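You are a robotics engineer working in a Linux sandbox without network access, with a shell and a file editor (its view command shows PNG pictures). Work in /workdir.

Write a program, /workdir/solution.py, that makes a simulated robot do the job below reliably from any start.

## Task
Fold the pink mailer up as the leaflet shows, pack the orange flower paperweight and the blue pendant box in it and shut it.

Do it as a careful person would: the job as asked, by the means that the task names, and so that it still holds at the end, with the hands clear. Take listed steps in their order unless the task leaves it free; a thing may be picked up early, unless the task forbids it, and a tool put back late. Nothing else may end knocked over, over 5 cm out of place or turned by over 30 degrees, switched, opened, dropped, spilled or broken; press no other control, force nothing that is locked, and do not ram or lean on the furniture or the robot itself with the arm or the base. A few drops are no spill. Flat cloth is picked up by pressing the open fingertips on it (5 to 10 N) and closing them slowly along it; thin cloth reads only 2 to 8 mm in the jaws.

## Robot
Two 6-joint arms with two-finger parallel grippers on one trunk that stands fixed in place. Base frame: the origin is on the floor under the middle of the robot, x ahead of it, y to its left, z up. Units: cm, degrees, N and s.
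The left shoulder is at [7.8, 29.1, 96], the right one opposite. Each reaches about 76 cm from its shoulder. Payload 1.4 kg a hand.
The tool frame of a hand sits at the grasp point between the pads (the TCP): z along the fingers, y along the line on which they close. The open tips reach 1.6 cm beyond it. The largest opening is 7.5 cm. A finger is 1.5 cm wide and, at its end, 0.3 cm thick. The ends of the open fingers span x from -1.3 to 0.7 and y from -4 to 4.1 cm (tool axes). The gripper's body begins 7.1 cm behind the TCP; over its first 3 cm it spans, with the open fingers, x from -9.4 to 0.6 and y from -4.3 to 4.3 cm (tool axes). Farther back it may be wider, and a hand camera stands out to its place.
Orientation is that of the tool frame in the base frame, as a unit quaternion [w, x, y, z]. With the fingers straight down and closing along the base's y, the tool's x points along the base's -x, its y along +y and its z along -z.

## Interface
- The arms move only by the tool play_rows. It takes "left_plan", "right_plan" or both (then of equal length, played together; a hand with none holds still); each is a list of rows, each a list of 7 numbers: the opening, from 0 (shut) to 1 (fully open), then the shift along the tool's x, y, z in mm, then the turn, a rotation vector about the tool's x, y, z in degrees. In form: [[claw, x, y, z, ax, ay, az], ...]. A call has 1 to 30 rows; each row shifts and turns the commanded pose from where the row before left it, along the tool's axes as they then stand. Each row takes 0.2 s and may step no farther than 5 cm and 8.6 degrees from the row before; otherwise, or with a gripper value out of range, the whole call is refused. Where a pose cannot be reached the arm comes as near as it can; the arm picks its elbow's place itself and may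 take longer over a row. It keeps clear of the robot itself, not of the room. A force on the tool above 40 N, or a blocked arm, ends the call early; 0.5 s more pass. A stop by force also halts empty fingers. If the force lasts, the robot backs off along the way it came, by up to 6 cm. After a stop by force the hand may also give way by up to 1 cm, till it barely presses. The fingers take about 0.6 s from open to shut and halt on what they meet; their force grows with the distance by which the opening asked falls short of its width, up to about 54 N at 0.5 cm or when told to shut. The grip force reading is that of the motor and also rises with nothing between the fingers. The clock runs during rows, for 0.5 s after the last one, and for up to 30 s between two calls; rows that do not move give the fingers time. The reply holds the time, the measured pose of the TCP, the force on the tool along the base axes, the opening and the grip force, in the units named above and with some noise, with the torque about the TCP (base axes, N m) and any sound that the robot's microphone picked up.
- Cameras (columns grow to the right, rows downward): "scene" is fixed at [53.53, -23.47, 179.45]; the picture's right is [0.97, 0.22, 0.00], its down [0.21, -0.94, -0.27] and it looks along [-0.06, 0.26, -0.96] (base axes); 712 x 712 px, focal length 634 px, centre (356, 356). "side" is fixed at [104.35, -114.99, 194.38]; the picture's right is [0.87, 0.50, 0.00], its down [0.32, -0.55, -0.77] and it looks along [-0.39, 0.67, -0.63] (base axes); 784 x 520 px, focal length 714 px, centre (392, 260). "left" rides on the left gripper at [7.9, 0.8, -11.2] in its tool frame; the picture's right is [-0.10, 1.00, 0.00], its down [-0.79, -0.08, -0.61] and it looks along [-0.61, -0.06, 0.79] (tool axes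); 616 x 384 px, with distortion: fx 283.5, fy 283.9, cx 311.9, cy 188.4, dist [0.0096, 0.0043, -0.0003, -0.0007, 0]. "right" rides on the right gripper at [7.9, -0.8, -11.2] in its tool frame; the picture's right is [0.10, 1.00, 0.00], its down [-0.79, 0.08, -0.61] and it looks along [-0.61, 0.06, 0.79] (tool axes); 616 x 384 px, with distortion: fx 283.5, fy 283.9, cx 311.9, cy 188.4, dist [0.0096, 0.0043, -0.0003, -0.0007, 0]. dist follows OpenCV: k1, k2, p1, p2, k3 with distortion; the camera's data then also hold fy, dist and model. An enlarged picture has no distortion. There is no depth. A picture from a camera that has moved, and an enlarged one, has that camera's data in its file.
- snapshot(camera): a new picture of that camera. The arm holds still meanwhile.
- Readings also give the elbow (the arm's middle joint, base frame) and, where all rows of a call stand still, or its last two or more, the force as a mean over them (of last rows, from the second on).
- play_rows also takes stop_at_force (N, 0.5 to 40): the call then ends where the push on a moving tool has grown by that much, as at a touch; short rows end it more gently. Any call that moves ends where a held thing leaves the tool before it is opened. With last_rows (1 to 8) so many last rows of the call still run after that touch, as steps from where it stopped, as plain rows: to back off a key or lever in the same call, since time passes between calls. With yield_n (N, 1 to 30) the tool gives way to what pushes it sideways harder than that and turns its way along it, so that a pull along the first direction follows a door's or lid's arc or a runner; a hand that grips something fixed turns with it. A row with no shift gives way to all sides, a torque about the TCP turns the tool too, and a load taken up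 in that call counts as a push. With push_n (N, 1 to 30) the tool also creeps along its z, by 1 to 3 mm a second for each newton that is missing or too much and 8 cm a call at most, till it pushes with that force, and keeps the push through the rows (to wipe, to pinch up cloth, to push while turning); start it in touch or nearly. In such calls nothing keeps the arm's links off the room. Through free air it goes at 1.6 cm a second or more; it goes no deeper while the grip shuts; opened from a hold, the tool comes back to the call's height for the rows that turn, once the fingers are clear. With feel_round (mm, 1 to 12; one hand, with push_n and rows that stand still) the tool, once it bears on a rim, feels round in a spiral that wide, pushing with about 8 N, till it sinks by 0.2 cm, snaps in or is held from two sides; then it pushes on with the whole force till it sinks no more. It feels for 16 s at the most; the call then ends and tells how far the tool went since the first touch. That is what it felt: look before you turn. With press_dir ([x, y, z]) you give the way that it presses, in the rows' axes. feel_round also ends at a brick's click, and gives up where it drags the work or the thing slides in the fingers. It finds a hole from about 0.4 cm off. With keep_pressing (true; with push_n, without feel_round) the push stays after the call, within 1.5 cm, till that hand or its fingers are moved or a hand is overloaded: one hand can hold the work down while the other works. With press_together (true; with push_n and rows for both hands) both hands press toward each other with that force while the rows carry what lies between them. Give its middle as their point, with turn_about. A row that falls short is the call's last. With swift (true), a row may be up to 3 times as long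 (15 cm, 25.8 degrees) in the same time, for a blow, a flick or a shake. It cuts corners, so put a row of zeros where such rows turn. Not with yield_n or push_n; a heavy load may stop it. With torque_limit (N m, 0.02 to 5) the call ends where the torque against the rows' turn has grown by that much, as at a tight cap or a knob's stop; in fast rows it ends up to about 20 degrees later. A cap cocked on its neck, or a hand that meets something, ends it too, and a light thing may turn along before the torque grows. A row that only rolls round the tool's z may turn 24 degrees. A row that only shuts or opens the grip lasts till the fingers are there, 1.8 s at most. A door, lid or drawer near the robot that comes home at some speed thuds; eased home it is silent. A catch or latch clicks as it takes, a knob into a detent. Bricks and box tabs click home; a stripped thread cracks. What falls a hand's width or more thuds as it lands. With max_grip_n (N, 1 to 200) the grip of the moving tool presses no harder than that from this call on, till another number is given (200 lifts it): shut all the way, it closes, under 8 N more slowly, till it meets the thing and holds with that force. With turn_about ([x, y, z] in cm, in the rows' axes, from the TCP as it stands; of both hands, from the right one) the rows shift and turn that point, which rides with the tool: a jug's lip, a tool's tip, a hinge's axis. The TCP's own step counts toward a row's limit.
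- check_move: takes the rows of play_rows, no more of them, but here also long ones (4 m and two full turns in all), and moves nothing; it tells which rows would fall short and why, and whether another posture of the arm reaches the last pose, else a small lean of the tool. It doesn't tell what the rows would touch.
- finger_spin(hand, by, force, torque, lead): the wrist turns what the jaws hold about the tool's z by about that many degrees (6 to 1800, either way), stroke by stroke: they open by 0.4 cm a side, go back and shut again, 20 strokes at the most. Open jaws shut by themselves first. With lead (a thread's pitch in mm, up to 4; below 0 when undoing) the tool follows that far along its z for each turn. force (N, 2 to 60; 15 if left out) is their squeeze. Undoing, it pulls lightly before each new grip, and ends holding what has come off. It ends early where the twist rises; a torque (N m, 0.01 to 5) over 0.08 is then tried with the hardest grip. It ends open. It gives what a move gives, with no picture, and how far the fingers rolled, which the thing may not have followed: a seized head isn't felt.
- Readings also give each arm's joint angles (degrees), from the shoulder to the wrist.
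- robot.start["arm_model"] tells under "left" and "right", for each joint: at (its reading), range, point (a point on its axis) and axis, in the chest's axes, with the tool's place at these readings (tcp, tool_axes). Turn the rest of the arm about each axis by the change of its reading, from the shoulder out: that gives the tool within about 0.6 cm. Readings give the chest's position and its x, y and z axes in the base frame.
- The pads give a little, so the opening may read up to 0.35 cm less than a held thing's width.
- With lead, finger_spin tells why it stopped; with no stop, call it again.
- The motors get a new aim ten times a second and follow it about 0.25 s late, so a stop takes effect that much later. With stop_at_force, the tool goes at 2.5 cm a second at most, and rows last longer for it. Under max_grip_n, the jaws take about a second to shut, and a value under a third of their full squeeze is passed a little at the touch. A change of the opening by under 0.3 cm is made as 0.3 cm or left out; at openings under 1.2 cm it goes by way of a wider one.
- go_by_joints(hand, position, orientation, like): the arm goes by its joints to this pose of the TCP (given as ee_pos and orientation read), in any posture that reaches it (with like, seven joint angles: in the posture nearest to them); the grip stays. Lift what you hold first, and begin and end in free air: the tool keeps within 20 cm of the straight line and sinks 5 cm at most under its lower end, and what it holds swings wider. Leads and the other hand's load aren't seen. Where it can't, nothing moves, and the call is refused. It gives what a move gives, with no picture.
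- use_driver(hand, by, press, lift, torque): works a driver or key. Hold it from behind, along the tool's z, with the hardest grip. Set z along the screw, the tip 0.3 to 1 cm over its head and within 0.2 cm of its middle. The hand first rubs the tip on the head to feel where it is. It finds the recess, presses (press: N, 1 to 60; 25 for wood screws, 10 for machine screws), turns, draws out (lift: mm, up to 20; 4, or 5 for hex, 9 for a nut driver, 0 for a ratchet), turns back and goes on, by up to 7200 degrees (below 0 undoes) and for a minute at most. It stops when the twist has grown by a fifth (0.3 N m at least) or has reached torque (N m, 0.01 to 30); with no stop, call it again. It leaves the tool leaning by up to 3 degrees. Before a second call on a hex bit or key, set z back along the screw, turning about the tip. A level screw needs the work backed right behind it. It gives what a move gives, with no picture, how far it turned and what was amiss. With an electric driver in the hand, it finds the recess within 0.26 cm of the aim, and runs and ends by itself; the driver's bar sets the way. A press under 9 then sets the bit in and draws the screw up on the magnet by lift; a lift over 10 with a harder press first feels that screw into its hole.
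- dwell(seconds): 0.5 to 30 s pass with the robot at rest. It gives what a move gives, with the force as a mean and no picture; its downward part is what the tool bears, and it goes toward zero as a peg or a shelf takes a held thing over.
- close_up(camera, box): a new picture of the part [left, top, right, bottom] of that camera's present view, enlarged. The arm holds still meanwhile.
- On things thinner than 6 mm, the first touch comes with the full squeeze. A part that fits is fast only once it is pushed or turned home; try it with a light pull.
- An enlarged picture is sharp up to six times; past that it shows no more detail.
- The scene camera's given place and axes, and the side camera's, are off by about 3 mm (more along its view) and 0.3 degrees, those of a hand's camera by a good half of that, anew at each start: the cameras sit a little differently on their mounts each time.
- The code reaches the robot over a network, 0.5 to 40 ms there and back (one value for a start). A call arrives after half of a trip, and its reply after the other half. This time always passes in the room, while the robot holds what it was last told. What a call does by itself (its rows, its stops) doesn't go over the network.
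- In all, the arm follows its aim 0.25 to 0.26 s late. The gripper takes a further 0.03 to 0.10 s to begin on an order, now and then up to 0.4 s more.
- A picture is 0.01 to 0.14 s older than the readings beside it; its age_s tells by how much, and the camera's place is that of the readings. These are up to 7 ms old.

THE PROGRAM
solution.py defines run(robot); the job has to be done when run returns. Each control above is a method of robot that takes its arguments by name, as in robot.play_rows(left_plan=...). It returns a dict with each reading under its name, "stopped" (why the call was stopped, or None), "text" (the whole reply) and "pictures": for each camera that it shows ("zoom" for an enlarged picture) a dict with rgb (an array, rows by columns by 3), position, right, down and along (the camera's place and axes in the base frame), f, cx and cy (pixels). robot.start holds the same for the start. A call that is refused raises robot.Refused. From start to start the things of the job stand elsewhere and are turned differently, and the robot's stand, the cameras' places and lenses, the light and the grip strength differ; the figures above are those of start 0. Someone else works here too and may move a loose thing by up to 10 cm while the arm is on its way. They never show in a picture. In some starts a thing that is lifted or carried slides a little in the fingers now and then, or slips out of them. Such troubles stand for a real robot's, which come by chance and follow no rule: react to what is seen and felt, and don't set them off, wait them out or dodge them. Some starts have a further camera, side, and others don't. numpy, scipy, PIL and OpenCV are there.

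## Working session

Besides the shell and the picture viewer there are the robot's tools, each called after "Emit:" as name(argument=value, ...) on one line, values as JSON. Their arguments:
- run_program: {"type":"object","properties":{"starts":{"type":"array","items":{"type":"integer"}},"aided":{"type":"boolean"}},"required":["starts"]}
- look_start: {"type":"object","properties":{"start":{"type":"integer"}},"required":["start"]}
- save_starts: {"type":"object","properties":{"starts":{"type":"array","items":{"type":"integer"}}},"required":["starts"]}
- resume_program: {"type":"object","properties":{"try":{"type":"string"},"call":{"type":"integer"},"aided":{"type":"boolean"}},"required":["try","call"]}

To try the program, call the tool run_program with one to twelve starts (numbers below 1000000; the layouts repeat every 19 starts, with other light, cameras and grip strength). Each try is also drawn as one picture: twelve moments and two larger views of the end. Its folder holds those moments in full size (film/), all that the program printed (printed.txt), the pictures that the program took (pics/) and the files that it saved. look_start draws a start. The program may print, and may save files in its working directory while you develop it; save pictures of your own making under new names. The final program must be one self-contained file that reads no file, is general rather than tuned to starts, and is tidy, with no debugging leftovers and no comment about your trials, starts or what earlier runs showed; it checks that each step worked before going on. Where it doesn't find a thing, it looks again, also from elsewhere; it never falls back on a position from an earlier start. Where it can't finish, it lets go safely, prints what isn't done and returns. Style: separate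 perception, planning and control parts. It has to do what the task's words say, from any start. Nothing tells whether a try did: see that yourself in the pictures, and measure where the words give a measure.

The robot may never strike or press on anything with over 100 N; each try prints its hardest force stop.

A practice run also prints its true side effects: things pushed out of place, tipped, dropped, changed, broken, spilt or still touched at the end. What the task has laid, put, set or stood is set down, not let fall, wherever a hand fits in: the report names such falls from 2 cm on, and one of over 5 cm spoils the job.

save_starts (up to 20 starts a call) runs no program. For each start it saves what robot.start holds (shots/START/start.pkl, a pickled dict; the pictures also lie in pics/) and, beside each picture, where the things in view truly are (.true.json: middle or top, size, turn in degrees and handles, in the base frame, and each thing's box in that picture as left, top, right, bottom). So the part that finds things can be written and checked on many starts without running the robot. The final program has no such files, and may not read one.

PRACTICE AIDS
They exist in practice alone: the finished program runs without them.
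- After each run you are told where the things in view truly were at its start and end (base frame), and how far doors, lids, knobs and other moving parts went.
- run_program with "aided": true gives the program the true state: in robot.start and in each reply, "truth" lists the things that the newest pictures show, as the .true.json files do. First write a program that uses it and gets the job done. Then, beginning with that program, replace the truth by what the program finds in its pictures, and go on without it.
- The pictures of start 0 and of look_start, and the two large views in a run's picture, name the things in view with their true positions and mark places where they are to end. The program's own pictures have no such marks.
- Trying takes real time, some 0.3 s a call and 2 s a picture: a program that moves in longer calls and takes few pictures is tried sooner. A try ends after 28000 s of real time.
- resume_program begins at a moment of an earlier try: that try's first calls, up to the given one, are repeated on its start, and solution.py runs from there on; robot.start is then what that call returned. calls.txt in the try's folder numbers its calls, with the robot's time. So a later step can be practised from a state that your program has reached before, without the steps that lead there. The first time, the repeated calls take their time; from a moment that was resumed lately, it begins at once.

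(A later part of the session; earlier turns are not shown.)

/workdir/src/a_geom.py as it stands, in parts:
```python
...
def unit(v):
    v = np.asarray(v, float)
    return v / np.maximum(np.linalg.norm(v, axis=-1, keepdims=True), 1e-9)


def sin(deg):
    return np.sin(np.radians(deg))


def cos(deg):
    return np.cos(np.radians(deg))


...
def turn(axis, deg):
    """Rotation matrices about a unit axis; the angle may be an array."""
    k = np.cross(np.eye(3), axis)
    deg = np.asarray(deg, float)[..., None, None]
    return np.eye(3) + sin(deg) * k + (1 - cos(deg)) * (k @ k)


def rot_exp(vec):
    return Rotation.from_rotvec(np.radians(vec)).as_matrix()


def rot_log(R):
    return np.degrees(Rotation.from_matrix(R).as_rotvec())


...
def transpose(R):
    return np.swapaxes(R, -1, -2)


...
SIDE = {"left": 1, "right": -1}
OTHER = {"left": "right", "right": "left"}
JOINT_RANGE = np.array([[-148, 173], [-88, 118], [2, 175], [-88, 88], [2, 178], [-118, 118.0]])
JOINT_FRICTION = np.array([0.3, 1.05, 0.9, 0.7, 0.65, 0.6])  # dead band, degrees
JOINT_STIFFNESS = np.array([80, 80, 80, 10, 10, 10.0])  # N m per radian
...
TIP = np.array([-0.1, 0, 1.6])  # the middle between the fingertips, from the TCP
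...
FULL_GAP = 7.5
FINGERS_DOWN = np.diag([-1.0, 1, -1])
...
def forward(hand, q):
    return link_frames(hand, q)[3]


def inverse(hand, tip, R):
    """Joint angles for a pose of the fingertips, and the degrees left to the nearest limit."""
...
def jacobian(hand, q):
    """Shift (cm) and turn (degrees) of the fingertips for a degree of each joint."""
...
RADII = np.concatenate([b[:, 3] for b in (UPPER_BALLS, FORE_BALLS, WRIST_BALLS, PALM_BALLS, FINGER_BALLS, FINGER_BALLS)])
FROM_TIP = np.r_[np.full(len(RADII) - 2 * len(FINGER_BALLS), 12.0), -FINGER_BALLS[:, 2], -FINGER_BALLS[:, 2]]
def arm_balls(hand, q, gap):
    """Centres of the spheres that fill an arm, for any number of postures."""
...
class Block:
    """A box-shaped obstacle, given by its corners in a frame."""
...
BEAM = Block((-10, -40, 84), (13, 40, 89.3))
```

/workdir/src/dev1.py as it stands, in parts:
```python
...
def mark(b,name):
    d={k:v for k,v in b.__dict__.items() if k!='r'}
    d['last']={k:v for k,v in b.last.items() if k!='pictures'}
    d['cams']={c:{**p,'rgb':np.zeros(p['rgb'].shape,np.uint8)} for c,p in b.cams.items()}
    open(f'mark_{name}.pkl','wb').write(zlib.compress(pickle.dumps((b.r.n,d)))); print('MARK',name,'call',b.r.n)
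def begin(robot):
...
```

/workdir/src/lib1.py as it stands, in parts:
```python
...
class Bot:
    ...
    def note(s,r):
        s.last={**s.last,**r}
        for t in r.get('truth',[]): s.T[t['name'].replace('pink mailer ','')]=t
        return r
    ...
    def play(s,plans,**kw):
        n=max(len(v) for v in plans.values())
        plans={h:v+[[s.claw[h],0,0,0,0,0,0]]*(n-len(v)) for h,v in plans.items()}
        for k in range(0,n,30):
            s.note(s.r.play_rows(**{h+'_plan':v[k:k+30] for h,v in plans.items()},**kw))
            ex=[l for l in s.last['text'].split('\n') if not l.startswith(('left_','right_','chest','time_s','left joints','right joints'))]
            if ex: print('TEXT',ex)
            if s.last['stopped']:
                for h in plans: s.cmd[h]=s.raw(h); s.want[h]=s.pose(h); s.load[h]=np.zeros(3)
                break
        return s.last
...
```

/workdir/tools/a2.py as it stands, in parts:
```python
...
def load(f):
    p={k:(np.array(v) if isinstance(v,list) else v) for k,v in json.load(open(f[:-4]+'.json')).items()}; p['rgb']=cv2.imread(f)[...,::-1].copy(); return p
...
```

```bash
cd /workdir && sed -i 's/^BEAM = .*/BEAM = Block((-7.5, -43, 79.8), (16.4, 43, 85.8))\nMAST = Block((-7, -5, 85), (3, 5, 160))/' src/a_geom.py
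cat > src/b_model.py <<'E'


# ============================================================================ the mailer

TABLE = 74.0
CARD = 0.3  # thickness
HALF_DEPTH, EAR_U, WALL_U, TOP_U, INNER_U, WING_U = 5.15, 8.49, 8.83, 14.12, 14.81, 7.7
LID_V, TUCK_V = 10.46, 20.42


def blank_panels():
    """name: (parent, point on the crease, way out from it, outline); u to the right, v to the lid."""

    def both(half):
        return half + [(-u, v) for u, v in half[::-1]]

    ear = [(8.5, 5.5), (12.83, 5.5), (13.22, 5.92), (13.22, 8.67), (10.8, 10.07), (8.5, 10.25)]
    front = both([(0.3, -9.35), (0.78, -9.64), (1.07, -10.37), (8.5, -10.37), (8.5, -5.15)])
    tuck = both([(7.24, 20.42), (7.24, 22.86), (7.07, 23.7), (6.6, 24.42), (5.88, 24.89), (5.04, 25.06)])
    panels = {
        "base": (None, (0, 0), (0, 0), both([(8.83, -5.15), (8.83, 5.15)])),
        "front wall": ("base", (0, -HALF_DEPTH), (0, -1), front),
        "back wall": ("base", (0, HALF_DEPTH), (0, 1), both([(8.5, 5.15), (8.5, 10.46)])),
        "lid": ("back wall", (0, LID_V), (0, 1), both([(7.74, 10.46), (7.74, 20.42)])),
        "tuck flap": ("lid", (0, TUCK_V), (0, 1), tuck),
    }
    for side, s in (("right", 1), ("left", -1)):
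        for name, parent, crease, outline in (
            ("front ear", "front wall", EAR_U, [(u, -v) for u, v in ear[::-1]]),
            ("back ear", "back wall", EAR_U, ear),
            ("outer wall", "base", WALL_U, [(8.83, -5.15), (9.4, -5.28), (14.12, -5.28), (14.12, 5.28), (9.4, 5.28), (8.83, 5.15)]),
            ("wall top", side + " outer wall", TOP_U, [(14.12, -4.9), (14.81, -4.87), (14.81, 4.87), (14.12, 4.9)]),
            ("inner wall", side + " wall top", INNER_U, [(14.81, -4.87), (19.88, -4.56), (19.88, 4.56), (14.81, 4.87)]),
            ("lid wing", "lid", WING_U, [(7.74, 10.7), (8.5, 10.85), (9.15, 11.2), (9.85, 11.8), (10.6, 12.6), (12.08, 14.96), (12.08, 18.2), (7.74, 19.75)]),
        ):
            panels[f"{side} {name}"] = (parent, (s * crease, 0), (s, 0), [(s * u, v) for u, v in outline[::s]])
    flat = lambda points: np.pad(np.array(points, float), [(0, 0)] * (np.ndim(points) - 1) + [(0, 1)])
    return {name: (parent, flat(at), flat(way), flat(outline)) for name, (parent, at, way, outline) in panels.items()}


PANELS = blank_panels()


class Mailer:
    """Where the mailer lies and how far each crease is folded."""

    def __init__(self, xy, yaw, folds=()):
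        self.origin, self.yaw = np.array([xy[0], xy[1], TABLE]), yaw
        self.axes = turn(Z, yaw)
        self.folds = {name: 0.0 for name in PANELS}
        self.folds.update(folds)

    def folded(self, changes):
        return Mailer(self.origin, self.yaw, {**self.folds, **changes})

    def at(self, u, v, height=0.0):
        return self.origin + self.axes @ [u, v, height]

    def way(self, u, v, up=0.0):
        return self.axes @ [u, v, up]

    def frames(self):
        """For each panel the (origin, axes) that take a point of the flat blank to its place."""
        frames = {"base": (self.origin + CARD / 2 * Z, self.axes)}
        for name, (parent, crease, way, _) in PANELS.items():
            if parent:
                origin, axes = frames[parent]
                fold = turn(np.cross(way, Z), self.folds[name])
                frames[name] = (origin + axes @ (crease - fold @ crease), axes @ fold)
        return frames

    def on(self, panel, u, v, inward=0.0):
        """The place of a panel's point, which is given as on the flat blank."""
        origin, axes = self.frames()[panel]
        return origin + axes @ [u, v, inward]

    def facing(self, panel):
        """The way that a panel's inner face looks."""
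        return self.frames()[panel][1][:, 2]

    def blocks(self):
        blocks = {}
        for name, frame in self.frames().items():
            outline = PANELS[name][3]
            blocks[name] = Block(outline.min(0) - CARD / 2 * Z, outline.max(0) + CARD / 2 * Z, *frame)
        return blocks
E
cat > src/c_plan.py <<'E'


# ============================================================================ planning

REST = np.array([0, -12, 82, 80, 90, 0.0])  # joint angles of an arm that is out of the way
NO_LOAD = np.zeros(6)


class Stuck(Exception):
    """A step can't be planned or didn't work."""


def hand_attitudes():
    leans = [np.eye(3)]
    for tilt in range(8, 73, 8):
        count = 4 * max(2, round(tilt / 8 + 0.6))
        leans += [turn(np.array([cos(a), sin(a), 0]), tilt) for a in np.arange(count) * 360 / count]
    return np.array([lean @ turn(Z, roll) @ FINGERS_DOWN for lean in leans for roll in range(0, 360, 30)])


ATTITUDES = hand_attitudes()


def tip_reach(R, way, gap=0.0):
    """How far the fingertips' ends stand out from their middle along a way."""
    along = np.abs(way @ R)
    return 0.55 * along[..., 0] + (0.22 + gap / 2) * along[..., 1]


class Scene:
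    """What the arms have to keep clear of."""

    def __init__(self, mailer, things):
        self.mailer, self.things = mailer, things

    def clearance(self, balls, mailer=None, touching=(), other=None):
        """Spare room of arm postures, in cm beyond what is needed."""
        room = np.minimum(BEAM.distance(balls), MAST.distance(balls)) - RADII - 2
        room[..., :2] = 9
        near_tip = np.minimum(0.12 * FROM_TIP, 1)
        for name, block in self.things.items():
            gaps = block.distance(balls) - RADII - near_tip
            room = np.minimum(room, np.where(FROM_TIP < 8, 9, gaps) if name in touching else gaps)
        gaps = balls[..., 2] - TABLE
        for name, block in (mailer or self.mailer).blocks().items():
            distance = block.distance(balls)
            gaps = np.minimum(gaps, np.where(FROM_TIP < 7, 9, distance) if name in touching else distance)
        gaps = (gaps - RADII) / np.maximum(near_tip, 0.3) - 0.6
        room = np.minimum(room, np.where(FROM_TIP < (2 if touching else 0), 9, gaps)).min(-1)
        return room if other is None else np.minimum(room, arm_clearance(balls, other))


def arm_clearance(balls, other):
    """Spare room between postures of one arm and one or more of the other."""
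    other = other.reshape(-1, 3)
    radii = np.resize(RADII, len(other))
    squares = (balls**2).sum(-1)[..., None] + (other**2).sum(-1) - 2 * balls @ other.T
    return ((np.sqrt(np.maximum(squares, 0)) - radii).min(-1) - RADII).min(-1) - 1.3


def tightness(room):
    return np.where(room < 0, 40 - 20 * room, 0) + 1.5 * np.maximum(2 - room, 0) ** 2


class Station:
    """A place that the fingertips have to pass, with what is asked of the hand there.

    place and liking are functions of the hand's attitudes; liking is a cost, about 1 for a fair one.
    """

    def __init__(self, place, liking, gap=0.0, mailer=None, touching=(), load=NO_LOAD, steady=1.0):
        self.place = place if callable(place) else lambda R: np.broadcast_to(place, R.shape[:-1])
        self.liking, self.gap, self.mailer, self.touching, self.steady = liking, gap, mailer, touching, steady
        self.load = np.r_[load, 0, 0, 0][:6]


class Course:
    """The attitudes in which one hand can pass a row of stations."""

    def __init__(self, scene, hand, stations, attitudes=None, keep=260):
        self.hand, self.stations, self.options = hand, stations, []
        attitudes = scene.mailer.axes @ ATTITUDES if attitudes is None else attitudes
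        for station in stations:
            tips = station.place(attitudes)
            q, spare = inverse(hand, tips, attitudes)
            cost = station.liking(attitudes) + tightness((spare - 7) / 5)
            best = np.argsort(cost)[:keep]
            best = best[cost[best] <= max(35, cost.min())]
            balls = arm_balls(hand, q[best], station.gap)
            cost = cost[best] + tightness(scene.clearance(balls, station.mailer, station.touching))
            self.options.append((cost, q[best], tips[best], attitudes[best], balls))

    def best(self, other=None, start=None):
        """(cost, poses, spheres) of the best way through, past the other arm's spheres."""
        total, trail, before = None, [], None
        for station, (cost, q, _, R, balls) in zip(self.stations, self.options):
            if other is not None:
                cost = cost + tightness(arm_clearance(balls, other))
            if total is None:
                total = cost if start is None else cost + np.abs(q - start).max(1) / 120
            else:
                swing = np.degrees(np.arccos(np.clip((np.einsum("aij,bij->ab", R, before[1]) - 1) / 2, -1, 1)))
                jump = np.abs(q[:, None] - before[0]).max(-1)
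                step = total + station.steady * (swing / 25 + (swing / 22) ** 2) + 50 * (jump > 70)
                trail.append(step.argmin(1))
                total = cost + step.min(1)
            before = q, R
        picks = [total.argmin()]
        for back in trail[::-1]:
            picks.insert(0, back[picks[0]])
        chosen = [[part[k] for part in option] for option, k in zip(self.options, picks)]
        poses = [Pose(c[2], c[3], s.gap, s.load) for c, s in zip(chosen, self.stations)]
        return total.min(), poses, np.array([c[4] for c in chosen])


class Pose:
    """An aim for one hand: fingertips, attitude, opening and the push (N, N cm) to exert."""

    def __init__(self, tip, R, gap, load=NO_LOAD):
        self.tip, self.R, self.gap, self.load = np.array(tip, float), R, gap, np.r_[load, 0, 0, 0][:6]

    def but(self, shift=0.0, gap=None, load=None):
        return Pose(self.tip + shift, self.R, self.gap if gap is None else gap, self.load if load is None else load)


def plan_transit(scene, hand, start, goal, gap, other):
    """Joint angles that lead an arm from one posture to another through free air."""
    nodes = [start, goal, REST]
    for end in (start, goal):
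        tip, R = forward(hand, end)
        home = unit((forward(hand, REST)[0] - tip) * [1, 1, 0])
        for shift in (4 * Z, 10 * Z, 18 * Z, -6 * R[:, 2], 6 * home + 3 * Z, 10 * home + 12 * Z, 5 * X + 6 * Z):
            nodes.append(inverse(hand, tip + shift, R)[0])
    chance = np.random.default_rng(0)
    mix = chance.dirichlet([1, 1, 0.7], 90) @ np.array(nodes[:3])
    nodes = np.r_[nodes, mix + chance.normal(0, [12, 14, 14, 18, 18, 25], mix.shape)]
    room = lambda q: scene.clearance(arm_balls(hand, q, gap), other=other)
    spare = room(nodes)
    usable = (spare > 1) & (nodes > JOINT_RANGE[:, 0] + 6).all(1) & (nodes < JOINT_RANGE[:, 1] - 6).all(1) & (nodes[:, 2] > 30)
    usable[:2] = True
    nodes, spare = nodes[usable], spare[usable]
    length = (np.abs(nodes[:, None] - nodes) * [1.5, 1.5, 1.5, 1, 1, 0.8]).max(-1) + 8
    checked = set()
    for _ in range(250):
        route = shortest_route(length)
        if route is None:
            break
        for a, b in zip(route, route[1:]):
            if (a, b) not in checked:
                checked.add((a, b))
                share = np.linspace(0, 1, int(length[a, b] / 3) + 2)
                ramp = share * length[a, b] / 15
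                need = np.minimum(np.minimum(spare[a] - 0.2 + ramp, spare[b] - 0.2 + ramp[::-1]), 1)
                if (room(nodes[a] + share[:, None] * (nodes[b] - nodes[a])) < need).any():
                    length[a, b] = length[b, a] = np.inf
                    break
        else:
            return nodes[route[1:]]
    raise Stuck(f"no free way for the {hand} arm")


def shortest_route(length):
    """The shortest way from node 0 to node 1 of a graph, or None."""
    total, back = length[0].copy(), np.zeros(len(length), int)
    for _ in range(5):
        step = total[:, None] + length
        better = step.min(0) < total
        back, total = np.where(better, step.argmin(0), back), np.minimum(total, step.min(0))
    route = [1]
    while route[0]:
        route.insert(0, back[route[0]])
    return route if np.isfinite(total[1]) else None
E
cat > src/d_ctrl.py <<'E'


# ============================================================================ control


class Arm:
    """Turns aims into rows, making up for the joints' offsets, friction and give."""

    def __init__(self, hand, reading):
        self.hand, self.offset, self.rub = hand, np.zeros(6), np.zeros(6)
        self.read(reading)
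        self.restart(self.gap)

    def read(self, reading):
        R = Rotation.from_quat(np.roll(reading[self.hand + "_orientation"], -1)).as_matrix()
        self.read_pose = reading[self.hand + "_ee_pos"] + R @ TIP, R
        self.read_joints = inverse(self.hand, *self.read_pose)[0]
        self.gap = reading[self.hand + "_finger_gap"]
        self.grip = reading[self.hand + "_gripper_force"]
        self.force = np.array(reading[self.hand + "_ft_force"])

    def restart(self, gap):
        """The command has become the measured pose."""
        self.command = self.read_pose
        self.aim = Pose(*self.pose, gap)

    @property
    def joints(self):
        return self.read_joints + self.offset

    @property
    def pose(self):
        return forward(self.hand, self.joints)

    @property
    def tip(self):
        return self.pose[0]

    @property
    def aim_joints(self):
        return inverse(self.hand, self.aim.tip, self.aim.R)[0]

    def balls(self):
        return arm_balls(self.hand, self.aim_joints, self.aim.gap)

    def rows_to_joints(self, q, gap):
        tip, R = forward(self.hand, q)
        rows = []
        while True:
            now, axes = self.command
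            shift = axes.T @ ((tip - R @ TIP) - (now - axes @ TIP))
            twist = rot_log(axes.T @ R)
            share = 1 / max(np.linalg.norm(shift) / 4.95, np.linalg.norm(twist) / 8.5, 1)
            turned = axes @ rot_exp(twist * share)
            self.command = now - axes @ TIP + axes @ shift * share + turned @ TIP, turned
            rows.append([float(x) for x in (np.clip(gap / FULL_GAP, 0, 1), *shift * share * 10, *twist * share)])
            if share == 1:
                return rows

    def rows_to(self, pose):
        q = inverse(self.hand, pose.tip, pose.R)[0]
        self.rub = np.clip(self.rub + (q - self.aim_joints) / 0.15, -1, 1)
        torque = jacobian(self.hand, q).T @ np.r_[np.degrees(pose.load[:3]), pose.load[3:]] / 100
        self.aim = pose
        return self.rows_to_joints(q - self.offset + JOINT_FRICTION * self.rub + np.degrees(torque / JOINT_STIFFNESS), pose.gap)

    def rows_along(self, poses, step=3.0, swing=6.0):
        rows = []
        for pose in poses:
            a = self.aim
            twist = rot_log(a.R.T @ pose.R)
            count = max(np.linalg.norm(pose.tip - a.tip) / step, np.linalg.norm(twist) / swing, np.linalg.norm((pose.load - a.load)[:3]) / 4, 1)
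            for t in np.linspace(0, 1, int(np.ceil(count - 1e-6)) + 1)[1:]:
                rows += self.rows_to(Pose(a.tip + t * (pose.tip - a.tip), a.R @ rot_exp(t * twist), pose.gap, a.load + t * (pose.load - a.load)))
        return rows

    def rows_through(self, postures, gap):
        rows = []
        for q in postures:
            start = self.aim_joints
            tips, R = forward(self.hand, np.linspace(start, q, 9))
            travel = np.linalg.norm(np.diff(tips, axis=0), axis=1).max() / 4.2
            swing = np.linalg.norm(rot_log(transpose(R[:-1]) @ R[1:]), axis=1).max() / 7.6
            for between in np.linspace(start, q, int(8 * max(travel, swing)) + 2)[1:]:
                rows += self.rows_to(Pose(*forward(self.hand, between), gap))
        return rows

    def rows_to_trim(self):
        """A nudge that takes each joint the last bit through its friction."""
        error = self.aim_joints - self.joints
        command, way = inverse(self.hand, *self.command)[0], np.sign(error)
        held = np.maximum((command - self.read_joints) * way, 0.7 * JOINT_FRICTION)
        off = np.abs(error) > [0.08, 0.1, 0.1, 0.2, 0.2, 0.5]
        self.rub = np.where(off, way, self.rub)
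        return self.rows_to_joints(np.where(off, self.read_joints + error + way * held, command), self.aim.gap)


class Body:
    """Both arms, and the calls that move them."""

    def __init__(self, robot):
        self.robot, self.reading = robot, robot.start
        self.arms = {hand: Arm(hand, robot.start) for hand in SIDE}

    def note(self, reading):
        self.reading = reading
        for arm in self.arms.values():
            if arm.hand + "_ee_pos" in reading:
                arm.read(reading)
        return reading

    def play(self, plans, **options):
        """Plays rows; tells whether they ran to their end."""
        count = max(map(len, plans.values()))
        plans = {hand: rows + [[rows[-1][0], 0, 0, 0, 0, 0, 0]] * (count - len(rows)) for hand, rows in plans.items()}
        for first in range(0, count, 30):
            reply = self.note(self.robot.play_rows(**{hand + "_plan": rows[first:first + 30] for hand, rows in plans.items()}, **options))
            if reply["stopped"] or "out of reach" in reply["text"]:
                for hand in plans:
                    self.arms[hand].restart(self.arms[hand].aim.gap)
                return False
        return True

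    def move(self, hand, poses, step=3.0, swing=6.0, **options):
        return self.play({hand: self.arms[hand].rows_along(poses, step, swing)}, **options)

    def trim(self, hand, tolerance=0.12, tries=2):
        arm = self.arms[hand]
        for _ in range(tries):
            if np.linalg.norm(arm.tip - arm.aim.tip) > tolerance:
                self.play({hand: arm.rows_to_trim()})

    def travel(self, scene, hand, pose):
        """Takes a hand through free air to a pose."""
        arm = self.arms[hand]
        goal = inverse(hand, pose.tip, pose.R)[0]
        way = plan_transit(scene, hand, arm.aim_joints, goal, max(pose.gap, min(arm.gap, 3)), self.arms[OTHER[hand]].balls())
        return self.play({hand: arm.rows_through(way, pose.gap)})

    def rest(self, scene, hand):
        return self.travel(scene, hand, Pose(*forward(hand, REST), self.arms[hand].aim.gap))

    def wait(self, seconds):
        self.note(self.robot.dwell(seconds=seconds))
E
cat > src/dev2.py <<'E'

import base64, zlib, pickle, sys, io
np.set_printoptions(precision=2,suppress=True,linewidth=200)
class Counted:
    def __init__(s,robot,n=0,T=None): s.robot=robot; s.n=n; s.start=robot.start; s.Refused=robot.Refused; s.T=T or {}; s.take(robot.start); s.t=0
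    def take(s,r):
        for t in r.get('truth',[]): s.T[t['name'].replace('pink mailer ','')]=t
        s.t=r.get('time_s',0)
    def __getattr__(s,name):
        def call(**kw):
            s.n+=1; r=getattr(s.robot,name)(**kw); s.take(r)
            if name in('play_rows','dwell','go_by_joints'):
                ex=[l[:200] for l in r['text'].split('\n') if not l.startswith(('left_','right_','chest','time_s','left joints','right joints','stops so far'))]
                if ex: print('TEXT',s.n,ex)
            return r
        return call
class Pk(pickle.Pickler):
    def persistent_id(s,o): return 'robot' if isinstance(o,Counted) else None
    def reducer_override(s,o):
        if isinstance(o,np.ndarray) and o.size>30000: return np.zeros,(o.shape,o.dtype)
        if type(o).__name__ in globals() and type(o) is globals()[type(o).__name__] and hasattr(o,'__dict__') and type(o).__module__==Pk.__module__: return getattr,(Ref(type(o).__name__),'obj'),o.__dict__
        return NotImplemented
class Ref:
    def __init__(s,n): s.n=n
def _dump(o):
    class P(Pk):
        def persistent_id(s,o): return 'robot' if isinstance(o,Counted) else ('new',o.n) if isinstance(o,Ref) else None
    f=io.BytesIO(); P(f).dump(o); return f.getvalue()
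def _load(data,robot):
    class H: pass
    class U(pickle.Unpickler):
        def persistent_load(s,k):
            if k=='robot': return robot
            h=H(); h.obj=object.__new__(globals()[k[1]]); return h
    return U(io.BytesIO(data)).load()
def mark(job,name):
    r=job.body.robot; job.body.reading=None
    open(f'mark_{name}.pkl','wb').write(zlib.compress(pickle.dumps((r.n,r.T,_dump(job))))); print('MARK',name,'call',r.n,'t',r.t)
def restore(robot):
    n,T,d=pickle.loads(zlib.decompress(base64.b64decode(STATE))); return _load(d,Counted(robot,n,T))
def true_mailer(r):
    m=r.T['pink mailer']; return Mailer(m['centre'],m['yaw'],{k:t['now'] for k,t in r.T.items() if 'now' in t})
SHORT=lambda k:''.join(w[0].upper() for w in k.split())
def short(f): return ' '.join(f'{SHORT(k)}={v:.0f}' for k,v in f.items() if abs(v)>.9)
E
cat > b2.sh <<'E'
#!/bin/bash
# b2.sh exp [run mark]
( cat src/a_geom.py src/b_model.py src/c_plan.py src/d_ctrl.py src/dev2.py src/x_lab.py src/$1.py
if [ -n "$2" ]; then echo "STATE='$(base64 -w0 runs/$2/mark_$3.pkl)'"; grep "MARK $3 " runs/$2/printed.txt >&2; else echo STATE=None; fi ) > solution.py
python3 -c "import ast;ast.parse(open('solution.py').read())"
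E
chmod +x b2.sh; python3 - <<'E'
import pickle
for n in (6,9,18,10,7):
    import json
    T=json.load(open(f'/workdir/shots/{n}/pics/000_scene.true.json')) 
    T=T if isinstance(T,list) else T.get('things',T)
    print(n,[{k:v for k,v in t.items() if k not in('box',)} for t in T if 'moves' not in t and 'inside' not in t['name']])
E
```

```text
6 [{'name': 'pink mailer', 'centre': [38.7, 16.0, 74.1], 'size': [17.6, 10.3, 0.3], 'yaw': -102.0, 'tilt': 0, 'foot_top_z': [74.0, 74.3]}, {'name': 'orange flower paperweight', 'centre': [47.7, -12.1, 76.2], 'size': [4.4, 4.4, 2.2], 'yaw': 88.0, 'tilt': 0, 'foot_top_z': [75.1, 77.3]}, {'name': 'blue pendant box', 'centre': [37.2, -11.8, 76.1], 'size': [5.0, 7.0, 2.0], 'yaw': 93.0, 'tilt': 0, 'foot_top_z': [75.1, 77.1]}]
9 [{'name': 'pink mailer', 'centre': [41.8, 21.4, 74.1], 'size': [17.6, 10.3, 0.3], 'yaw': -86.0, 'tilt': 0, 'foot_top_z': [74.0, 74.3]}, {'name': 'orange flower paperweight', 'centre': [52.8, -17.4, 76.2], 'size': [4.4, 4.4, 2.2], 'yaw': -56.0, 'tilt': 0, 'foot_top_z': [75.1, 77.3]}, {'name': 'blue pendant box', 'centre': [61.5, -11.5, 76.1], 'size': [5.0, 7.0, 2.0], 'yaw': -51.0, 'tilt': 0, 'foot_top_z': [75.1, 77.1]}]
18 [{'name': 'pink mailer', 'centre': [46.5, 23.8, 74.1], 'size': [17.6, 10.3, 0.3], 'yaw': -114.0, 'tilt': 0, 'foot_top_z': [74.0, 74.3]}, {'name': 'orange flower paperweight', 'centre': [49.0, -13.9, 76.2], 'size': [4.4, 4.4, 2.2], 'yaw': -143.0, 'tilt': 0, 'foot_top_z': [75.1, 77.3]}, {'name': 'blue pendant box', 'centre': [55.3, -22.3, 76.1], 'size': [5.0, 7.0, 2.0], 'yaw': -138.0, 'tilt': 0, 'foot_top_z': [75.1, 77.1]}]
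10 [{'name': 'pink mailer', 'centre': [26.6, -7.8, 74.1], 'size': [17.6, 10.3, 0.3], 'yaw': -60.0, 'tilt': 0, 'foot_top_z': [74.0, 74.3]}, {'name': 'orange flower paperweight', 'centre': [35.5, -51.9, 76.2], 'size': [4.4, 4.4, 2.2], 'yaw': 17.0, 'tilt': 0, 'foot_top_z': [75.1, 77.3]}, {'name': 'blue pendant box', 'centre': [32.5, -41.9, 76.1], 'size': [5.0, 7.0, 2.0], 'yaw': 22.0, 'tilt': 0, 'foot_top_z': [75.1, 77.1]}]
7 [{'name': 'pink mailer', 'centre': [48.6, 22.3, 74.2], 'size': [17.6, 10.3, 0.3], 'yaw': -105.0, 'tilt': 0, 'foot_top_z': [74.0, 74.3]}, {'name': 'orange flower paperweight', 'centre': [45.6, -13.9, 76.2], 'size': [4.4, 4.4, 2.2], 'yaw': -130.0, 'tilt': 0, 'foot_top_z': [75.1, 77.3]}, {'name': 'blue pendant box', 'centre': [53.6, -20.6, 76.1], 'size': [5.0, 7.0, 2.0], 'yaw': -125.0, 'tilt': 0, 'foot_top_z': [75.1, 77.1]}, {'name': 'purple gift board', 'centre': [50.2, -17.8, 74.5], 'size': [13.0, 22.0, 1.1], 'yaw': -130.0, 'tilt': 0, 'foot_top_z': [74.0, 75.1]}]
```

```bash
cd /workdir && cat > src/x_lab.py <<'E'

def proj(p,P):
    d=np.asarray(P,float)-p['position']; z=d@p['along']
    return np.stack([p['cx']+p['f']*(d@p['right'])/z,p['cy']+p.get('fy',p['f'])*(d@p['down'])/z],-1)
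def undist(p):
    if 'dist' not in p: return p
    K=np.array([[p['f'],0,p['cx']],[0,p['fy'],p['cy']],[0,0,1]])
    return {**{k:v for k,v in p.items() if k!='dist'},'rgb':cv2.undistort(p['rgb'],K,np.array(p['dist']))}
def pinkness(rgb):
    f=rgb.astype(np.float32)+2; return (f[...,0]-f[...,1])/f[...,0]-np.maximum(0,f[...,1]-f[...,2])/f[...,0]*1.5
def moved(p,x,c):
    R=rot_exp(x[3:]); return {**p,'position':c+x[:3]+R@(p['position']-c),**{k:R@p[k] for k in ('right','down','along')}}
def flat_samples():
    S=20; m=np.zeros((45*S,45*S),np.uint8)
    for n,P in PANELS.items(): cv2.fillPoly(m,[np.round((P[3][:,:2]+[22,15])*S).astype(np.int32)],1)
    pts=[];nr=[]
    for n,P in PANELS.items():
        P=P[3][:,:2]
        for a,b in zip(P,np.roll(P,-1,0)):
            L=np.linalg.norm(b-a); k=max(1,int(L/.4)); d=(b-a)/L; nn=np.array([d[1],-d[0]])
            for t in (np.arange(k)+.5)/k:
                x=a+t*(b-a)
                if not any(m[tuple(np.round((x+nn*e+[22,15])*S).astype(int)[::-1])] for e in (.15,.4,.8)): pts.append([*x,.3]); nr.append([*nn,0])
    return np.array(pts),np.array(nr)
def fit_flat(p,Mp,MR,c,x0=None):
    p=undist(p); pts,nr=flat_samples(); P=Mp+pts@MR.T; N=nr@MR.T
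    pk=cv2.GaussianBlur(pinkness(p['rgb']),(0,0),.8); lum=p['rgb'].max(-1).astype(np.float32); H,W=pk.shape
    x=np.zeros(6) if x0 is None else x0.copy()
    for L in (30,30,20,12,8,5,4,4):
        q=moved(p,x,c); Pz=P
        uv=proj(q,Pz); n=proj(q,Pz+N*.05)-uv; tt=proj(q,Pz+np.cross(N,[0,0,1])*.05)-uv; n2=tt[:,::-1]*[1,-1]; n=n2*np.sign((n2*n).sum(1))[:,None]; n/=np.linalg.norm(n,axis=1)[:,None]
        t=np.arange(-L-3,L+3.1,.5); S=(uv[:,None]+t[None,:,None]*n[:,None]).astype(np.float32)
        a=cv2.remap(pk,S[...,0],S[...,1],1,borderValue=np.nan); l=cv2.remap(lum,S[...,0],S[...,1],1)
        g=np.nan_to_num(a[:,4:-8]-a[:,8:-4])*((l[:,12:]>.6*l[:,:-12])&(a[:,:-12]>.15)&(a[:,12:]<.13))
        k=g.argmax(1); ok=(g.max(1)>.06)&((Pz-q['position'])@q['along']>3); d=t[k+6]
        J=np.stack([((proj(moved(p,x+np.eye(6)[i]*.01,c),Pz)-uv)*n).sum(1)/.01 for i in range(6)],1)[ok]; r=d[ok]; dx=np.zeros(6)
        for _ in range(8):
            w=1/(1+((r-J@dx)/max(.7,L/5))**2); Wp=np.diag([1,1,1,.1,.1,.1])
            dx=np.linalg.solve(J.T@(J*w[:,None])+Wp,J.T@(w*r)-Wp@x)
        x+=dx
    return x,ok.sum(),np.median(np.abs(r-J@dx))
def degs(a,b): return np.degrees(np.arccos(np.clip((a*b).sum(-1),-1,1)))
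def lean_cost(way,width): return lambda R:(degs(-R[...,2],unit(way))/width)**2
class Lab:
    def __init__(s,robot):
        s.body=Body(Counted(robot)); s.cams={k:v for k,v in robot.start['pictures'].items()}; s.scene=Scene(true_mailer(s.body.robot),{})
    @property
    def m(s): return s.scene.mailer
    @property
    def r(s): return s.body.robot
    def snap(s,cam): s.cams[cam]=s.r.snapshot(camera=cam)['pictures'][cam]; return s.cams[cam]
    def zoom(s,cam,P,half):
        c=dict(s.cams[cam])
        if cam in SIDE:
            tip,R=s.body.arms[cam].pose; y=SIDE[cam]
            c.update(position=tip+R@(np.array([7.9,.8*y,-11.2])-TIP),right=R@[-.1*y,1,0],down=R@[-.79,-.08*y,-.61],along=R@[-.61,-.06*y,.79])
        u=proj(c,P); r=half*c['f']/((np.asarray(P)-c['position'])@c['along']); H,W=c['rgb'].shape[:2]
        return s.r.close_up(camera=cam,box=[int(max(0,u[0]-r)),int(max(0,u[1]-r)),int(min(W,u[0]+r)),int(min(H,u[1]+r))])['pictures']['zoom']
    def sync(s,tag='',P=None,half=20,cam='scene'):
        if P is not None: s.zoom(cam,s.m.at(*P),half)
        t=true_mailer(s.r); print(tag,'| moved',((t.origin-s.m.origin)@s.m.axes)[:2],t.yaw-s.m.yaw,'tilt',s.r.T['pink mailer']['tilt'],short(t.folds)); return t
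    def look(s,tag='',P=(0,3,3),half=22): s.scene.mailer=s.sync(tag,P,half)
    def loc(s,h): return (s.body.arms[h].tip-s.m.origin)@s.m.axes
    def show(s,h,tag=''):
        a=s.body.arms[h]; print(tag,h,'tip',s.loc(h),'err',(a.tip-a.aim.tip)@s.m.axes,'F',a.force@s.m.axes,'gap',a.gap,a.grip)
    def descr(s,poses):
        out=[]
        for p in poses:
            f=-p.R[:,2]@s.m.axes; x=p.R[:,0]@s.m.axes; out.append(f'{degs(f,Z):.0f}@{np.degrees(np.arctan2(f[1],f[0])):.0f}/x{np.degrees(np.arctan2(x[1],x[0])):.0f}')
        return ' '.join(out)
    def plan(s,h,stations,**kw):
        c,poses,balls=Course(s.scene,h,stations,**kw).best(s.body.arms[OTHER[h]].balls(),s.body.arms[h].aim_joints); print('plan',h,round(c,1),s.descr(poses)); return poses
    def calib(s,h):
        A=[];y=[]; arm=s.body.arms[h]; m=s.m; home=unit((np.array([6,30*SIDE[h],0])-m.origin)*[1,1,0]); lat=np.cross(Z,home)
        for P,way,x in (((-SIDE[h]*6,2,7),Z+.3*home,home),((0,0,7),Z+.4*home+.5*lat,home-lat),((0,5,7),Z+.4*home-.5*lat,home+lat)):
            p=s.plan(h,[Station(m.at(*P),lambda R:lean_cost(way,15)(R)+(degs(R[...,0],unit(x))/40)**2)])[0]
            s.body.travel(s.scene,h,p); s.body.move(h,[p,p]); c=s.snap(h); tip=arm.read_pose[0]
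            x,n,e=fit_flat(c,m.origin,m.axes,tip); J=jacobian(h,arm.read_joints); W=np.array([1,1,1,.2,.2,.2]); A.append(J*W[:,None]); y.append(x*W)
        A=np.vstack(A);y=np.concatenate(y); q=arm.aim_joints-arm.offset; arm.offset=np.linalg.solve(A.T@A+1e-4*np.eye(6),A.T@y); print('calib',h,arm.offset,np.abs(y-A@arm.offset).max())
        arm.aim=Pose(*forward(h,q+arm.offset),arm.aim.gap)
    def drag(s,h,uv,xy,yaw,N=6,gap=7):
        m=s.m; goal=Mailer(xy,yaw,m.folds); k=np.linspace(0,1,4); ms=[Mailer(m.origin+t*(goal.origin-m.origin),m.yaw+t*(yaw-m.yaw),m.folds) for t in k]
        A=np.array([turn(Z,a)@turn(Y,t)@FINGERS_DOWN for a in range(0,360,15) for t in range(-40,41,10)]); cost=np.abs(degs(-A[...,2],Z))/30
        for mm in ms:
            R=mm.axes@A; q,sp=inverse(h,mm.at(*uv,.3),R); cost=cost+tightness((sp-7)/5)+tightness(s.scene.clearance(arm_balls(h,q,gap),mm,('base',),s.body.arms[OTHER[h]].balls()))
        a=A[cost.argmin()]; print('drag',cost.min()); P=[Pose(mm.at(*uv,.3)+Z*tip_reach(mm.axes@a,Z),mm.axes@a,gap,-N*Z) for mm in ms]
        s.body.travel(s.scene,h,P[0].but(3*Z,load=NO_LOAD)); s.body.move(h,[P[0].but(load=NO_LOAD),P[0]],step=1); s.body.move(h,P[1:],step=1,swing=3)
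        s.body.move(h,[P[-1].but(load=NO_LOAD),P[-1].but(4*Z,load=NO_LOAD)],step=1.5); s.scene.mailer=goal
def begin(robot): return Lab(robot) if STATE is None else restore(robot)
E
cat > src/e9.py <<'E'
def run(robot):
    j=begin(robot); b=j.body; j.snap('scene')
    j.scene.things={'board':Block((-6.5,-11,0),(6.5,11,3.3),np.array([57,-14.5,74]),turn(Z,-54))}
    b.rest(j.scene,'right'); j.calib('left'); j.look('start')
    j.drag('left',(0,0),(39,12),-80); b.rest(j.scene,'left'); j.snap('scene'); j.look('dragged')
    j.calib('right'); b.rest(j.scene,'right'); j.look('cal'); mark(j,'cal')
E
./b2.sh e9
```

```text
(no output)
```

Emit:
run_program(starts=[9], aided=true)

```text
start 9: the program ran to its end; ended at 44 s after 30 calls; force stops 0; side effects: none; picture: runs/017_start9/film.png
truly, at the start (base frame, cm): pink mailer middle [41.8, 21.4, 74.1], turned -86.0 degrees; orange flower paperweight middle [52.8, -17.4, 76.2], turned -56.0 degrees; pink mailer inside top [42.2, 21.4, 74.3], turned -86.0 degrees; blue pendant box middle [61.5, -11.5, 76.1], turned -51.0 degrees; pink mailer front wall middle [34.1, 20.8, 74.1], turned to 0.0 degrees (shut 90.0, open 0.0); pink mailer left front ear middle [33.4, 31.5, 74.1], turned to -0.0 degrees (shut 90.0, open 0.0); pink mailer right front ear middle [35.0, 10.1, 74.1], turned to -0.0 degrees (shut 90.0, open 0.0); pink mailer left outer wall middle [41.0, 32.8, 74.1], turned to -0.0 degrees (shut 90.0, open 0.0); pink mailer right outer wall middle [42.7, 9.9, 74.1], turned to -0.0 degrees (shut 90.0, open 0.0); pink mailer left wall top middle [40.8, 35.8, 74.1], turned to -0.0 degrees (shut 90.0, open 0.0); pink mailer back wall middle [49.6, 21.9, 74.1], turned to -0.0 degrees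 (shut 90.0, open 0.0); pink mailer left inner wall middle [40.6, 38.7, 74.1], turned to -0.0 degrees (shut 90.0, open 0.0); pink mailer right wall top middle [42.9, 6.9, 74.1], turned to -0.0 degrees (shut 90.0, open 0.0); pink mailer left back ear middle [48.7, 32.6, 74.1], turned to 0.0 degrees (shut 90.0, open 0.0); pink mailer right back ear middle [50.3, 11.2, 74.1], turned to 0.0 degrees (shut 90.0, open 0.0); pink mailer right inner wall middle [43.1, 4.0, 74.1], turned to -0.0 degrees (shut 90.0, open 0.0)
truly, at the end (base frame, cm): pink mailer middle [40.2, 16.0, 74.2], turned -82.0 degrees; orange flower paperweight middle [52.8, -17.4, 76.2], turned -56.0 degrees; pink mailer inside top [40.6, 16.1, 74.3], turned -82.0 degrees; blue pendant box middle [61.5, -11.5, 76.1], turned -51.0 degrees; pink mailer left front ear middle [31.1, 25.5, 74.2], turned to 0.0 degrees (shut 90.0, open 0.0); pink mailer left wall top middle [38.1, 30.4, 74.2], turned to -0.0 degrees (shut 90.0, open 0.0); pink mailer left inner wall middle [37.7, 33.2, 74.2], turned to -0.0 degrees (shut 90.0, open 0.0); pink mailer left outer wall middle [38.5, 27.4, 74.2], turned to 0.0 degrees (shut 90.0, open 0.0); pink mailer left back ear middle [46.2, 27.7, 74.2], turned to 0.0 degrees (shut 90.0, open 0.0); pink mailer front wall middle [32.5, 14.9, 74.2], turned to 0.0 degrees (shut 90.0, open 0.0); pink mailer back wall middle [47.9, 17.1, 74.1], turned to -0.0 degrees (shut 90.0, open 0.0)
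truly, parts that move: pink mailer front wall turns from 90 (shut) to 0 (open) degrees: 0 at the start, 0 to 0 on the way, 0 at the end; pink mailer left front ear turns from 90 (shut) to 0 (open) degrees: -0 at the start, -0 to -0 on the way, 0 at the end; pink mailer right front ear turns from 90 (shut) to 0 (open) degrees: -0 at the start, -0 to -0 on the way, 0 at the end; pink mailer left outer wall turns from 90 (shut) to 0 (open) degrees: -0 at the start, -0 to -0 on the way, 0 at the end; pink mailer right outer wall turns from 90 (shut) to 0 (open) degrees: -0 at the start, -0 to -0 on the way, 0 at the end; pink mailer left wall top turns from 90 (shut) to 0 (open) degrees: -0 at the start, -0 to -0 on the way, -0 at the end; pink mailer back wall turns from 90 (shut) to 0 (open) degrees: -0 at the start, -0 to -0 on the way, -0 at the end; pink mailer left inner wall turns from 90 (shut) to 0 (open) degrees: -0 at the start, -0 to -0 on the way, -0 at the end
plan left 0.7 16@-120/x-120
plan left 0.3 32@-54/x-149
plan left 0.5 32@-162/x-62
calib left [ 0.65  1.26 -2.11  2.32  0.7  -4.06] 0.3053177779443089
start | moved [0. 0.] 0.0 tilt 0 
drag 0.0
dragged | moved [-3.73  1.88] -2.0 tilt 0 
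plan right 1.5 24@-45/x-29
plan right 1.5 40@-15/x-93
plan right 2.4 40@-75/x27
calib right [ 0.12  2.08 -2.96  2.88  2.45  0.03] 0.1688082769488079
cal | moved [0. 0.] 0.0 tilt 0 
MARK cal call 30 t 0
```

```bash
cd /workdir && cat >> src/x_lab.py <<'E'
def hold_plan(j,h,points,other,gap=0,touching=('base',)):
    best=None
    for k,P in enumerate(points):
        st=[Station(lambda R,z=z:P+Z*(z+tip_reach(R,Z,gap))[...,None],lambda R:(degs(-R[...,2],Z)/35)**2+(np.abs(R[...,2,1])*gap*3)**2,gap,touching=touching,steady=9) for z in (2.5,0)]
        c=Course(j.scene,h,st).best(other,j.body.arms[h].aim_joints)
        if best is None or c[0]+.3*k<best[0]: best=(c[0]+.3*k,*c[1:])
    print('hold',h,round(best[0],1),j.descr(best[1]),(best[1][1].tip-j.m.origin)@j.m.axes); return best[1]
def hold(j,h,poses,N=12):
    j.body.travel(j.scene,h,poses[0]); j.body.move(h,[poses[1],poses[1].but(load=-N*Z)],step=1)
def unhold(j,h):
    a=j.body.arms[h].aim.but(load=NO_LOAD); j.body.move(h,[a,a.but(3*Z)],step=1.5)
def both(j,h,poses,hh,react,**kw):
    b=j.body; rows=[]; hr=[]; base=b.arms[hh].aim
    for p in poses:
        r=b.arms[h].rows_along([p],**kw); rows+=r
        L=np.r_[-react*p.load[:2],base.load[2:]]; a=b.arms[hh].aim.load
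        for t in np.linspace(0,1,len(r)+1)[1:]: hr+=b.arms[hh].rows_to(base.but(load=a+t*(L-a)))
    b.play({h:rows,hh:hr})
E
cat > src/e10.py <<'E'
def lift(j,h,hh,panel,H,d,r,tilt,mode,F,amax=12,da=4,down=2,pic=False,side=0):
    b=j.body; H=j.m.at(*H); d=j.m.way(*d); ax=np.cross(d,Z); gap=3 if mode=='pad' else 0
    xs=[ax,-ax] if mode!='x' else [-d]
    A=np.array([turn(d,side)@turn(ax,-tilt)@np.c_[x,np.cross(-Z,x),-Z] for x in xs]); q,sp=inverse(h,H+d*r,A); R=A[sp.argmax()]
    f=-R[:,2]; n=np.cross(ax,f)*np.sign(np.cross(ax,f)@d)
    o={'pad':-n*gap/2,'shut':n*.25,'x':n*.6}[mode]; lift0={'pad':.25,'shut':.5,'x':1.2}[mode]*sin(tilt)+.55*abs(sin(side))
    P=lambda x,z,L=NO_LOAD:Pose(H+d*x+Z*(z+lift0)+o,R,gap,L)
    b.travel(j.scene,h,P(r+.8,2)); b.move(h,[P(r+.6,.4)]); b.trim(h)
    b.move(h,[P(r+.5,0),P(r+.4,0,-down*Z),P(r,0,-down*Z)],step=.3); both(j,h,[P(r,0,-F*d-down*Z)],hh,1); e=(b.arms[h].tip-b.arms[h].aim.tip)
    if pic: j.zoom(h,H+d*r,2.5)
    both(j,h,[P(r*cos(a),r*sin(a),-F*(d*cos(a)+Z*sin(a))) for a in np.arange(da,amax+1,da)],hh,1); e2=(b.arms[h].tip-b.arms[h].aim.tip)
    if pic: j.zoom(h,H+d*r,2.5)
    ang=j.r.T[panel]['now']; both(j,h,[P(r+.2,.6),P(r+1,1)],hh,1); j.zoom('scene',H+d*3,8); t=true_mailer(j.r)
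    print(f'{mode} tilt {tilt} F {F} -> {ang} rest {t.folds[panel]}; err {e@d:.2f},{e[2]:.2f} then {e2@d:.2f},{e2[2]:.2f}; moved',((t.origin-j.m.origin)@j.m.axes)[:2],t.yaw-j.m.yaw); j.scene.mailer=t
def run(robot):
    j=begin(robot); b=j.body; j.snap('scene'); j.snap('left'); m=j.m
    ob=arm_balls('left',np.array([inverse('left',m.at(-3,-10.4,1),turn(m.way(1,0),t)@m.axes@turn(Z,a)@FINGERS_DOWN)[0] for t in (5,30) for a in (0,)]),3)
    hold(j,'right',hold_plan(j,'right',[m.at(-1,2,.3),m.at(1,2,.3)],ob),15); j.zoom('scene',m.at(0,-7),8)
    for mode,tilt,F in (('pad',20,7),('pad',10,7),('pad',10,12),('pad',3,10),('pad',20,12),('pad',30,10),('shut',10,10),('shut',20,10),('x',0,10),('x',6,10)):
        lift(j,'left','right','front wall',(-3,-5.15),(0,-1),5.22,tilt,mode,F,pic=(tilt,F) in((20,7),(10,10)))
E
./b2.sh e10 017_start9 cal
```

```text
MARK cal call 30 t 0
```

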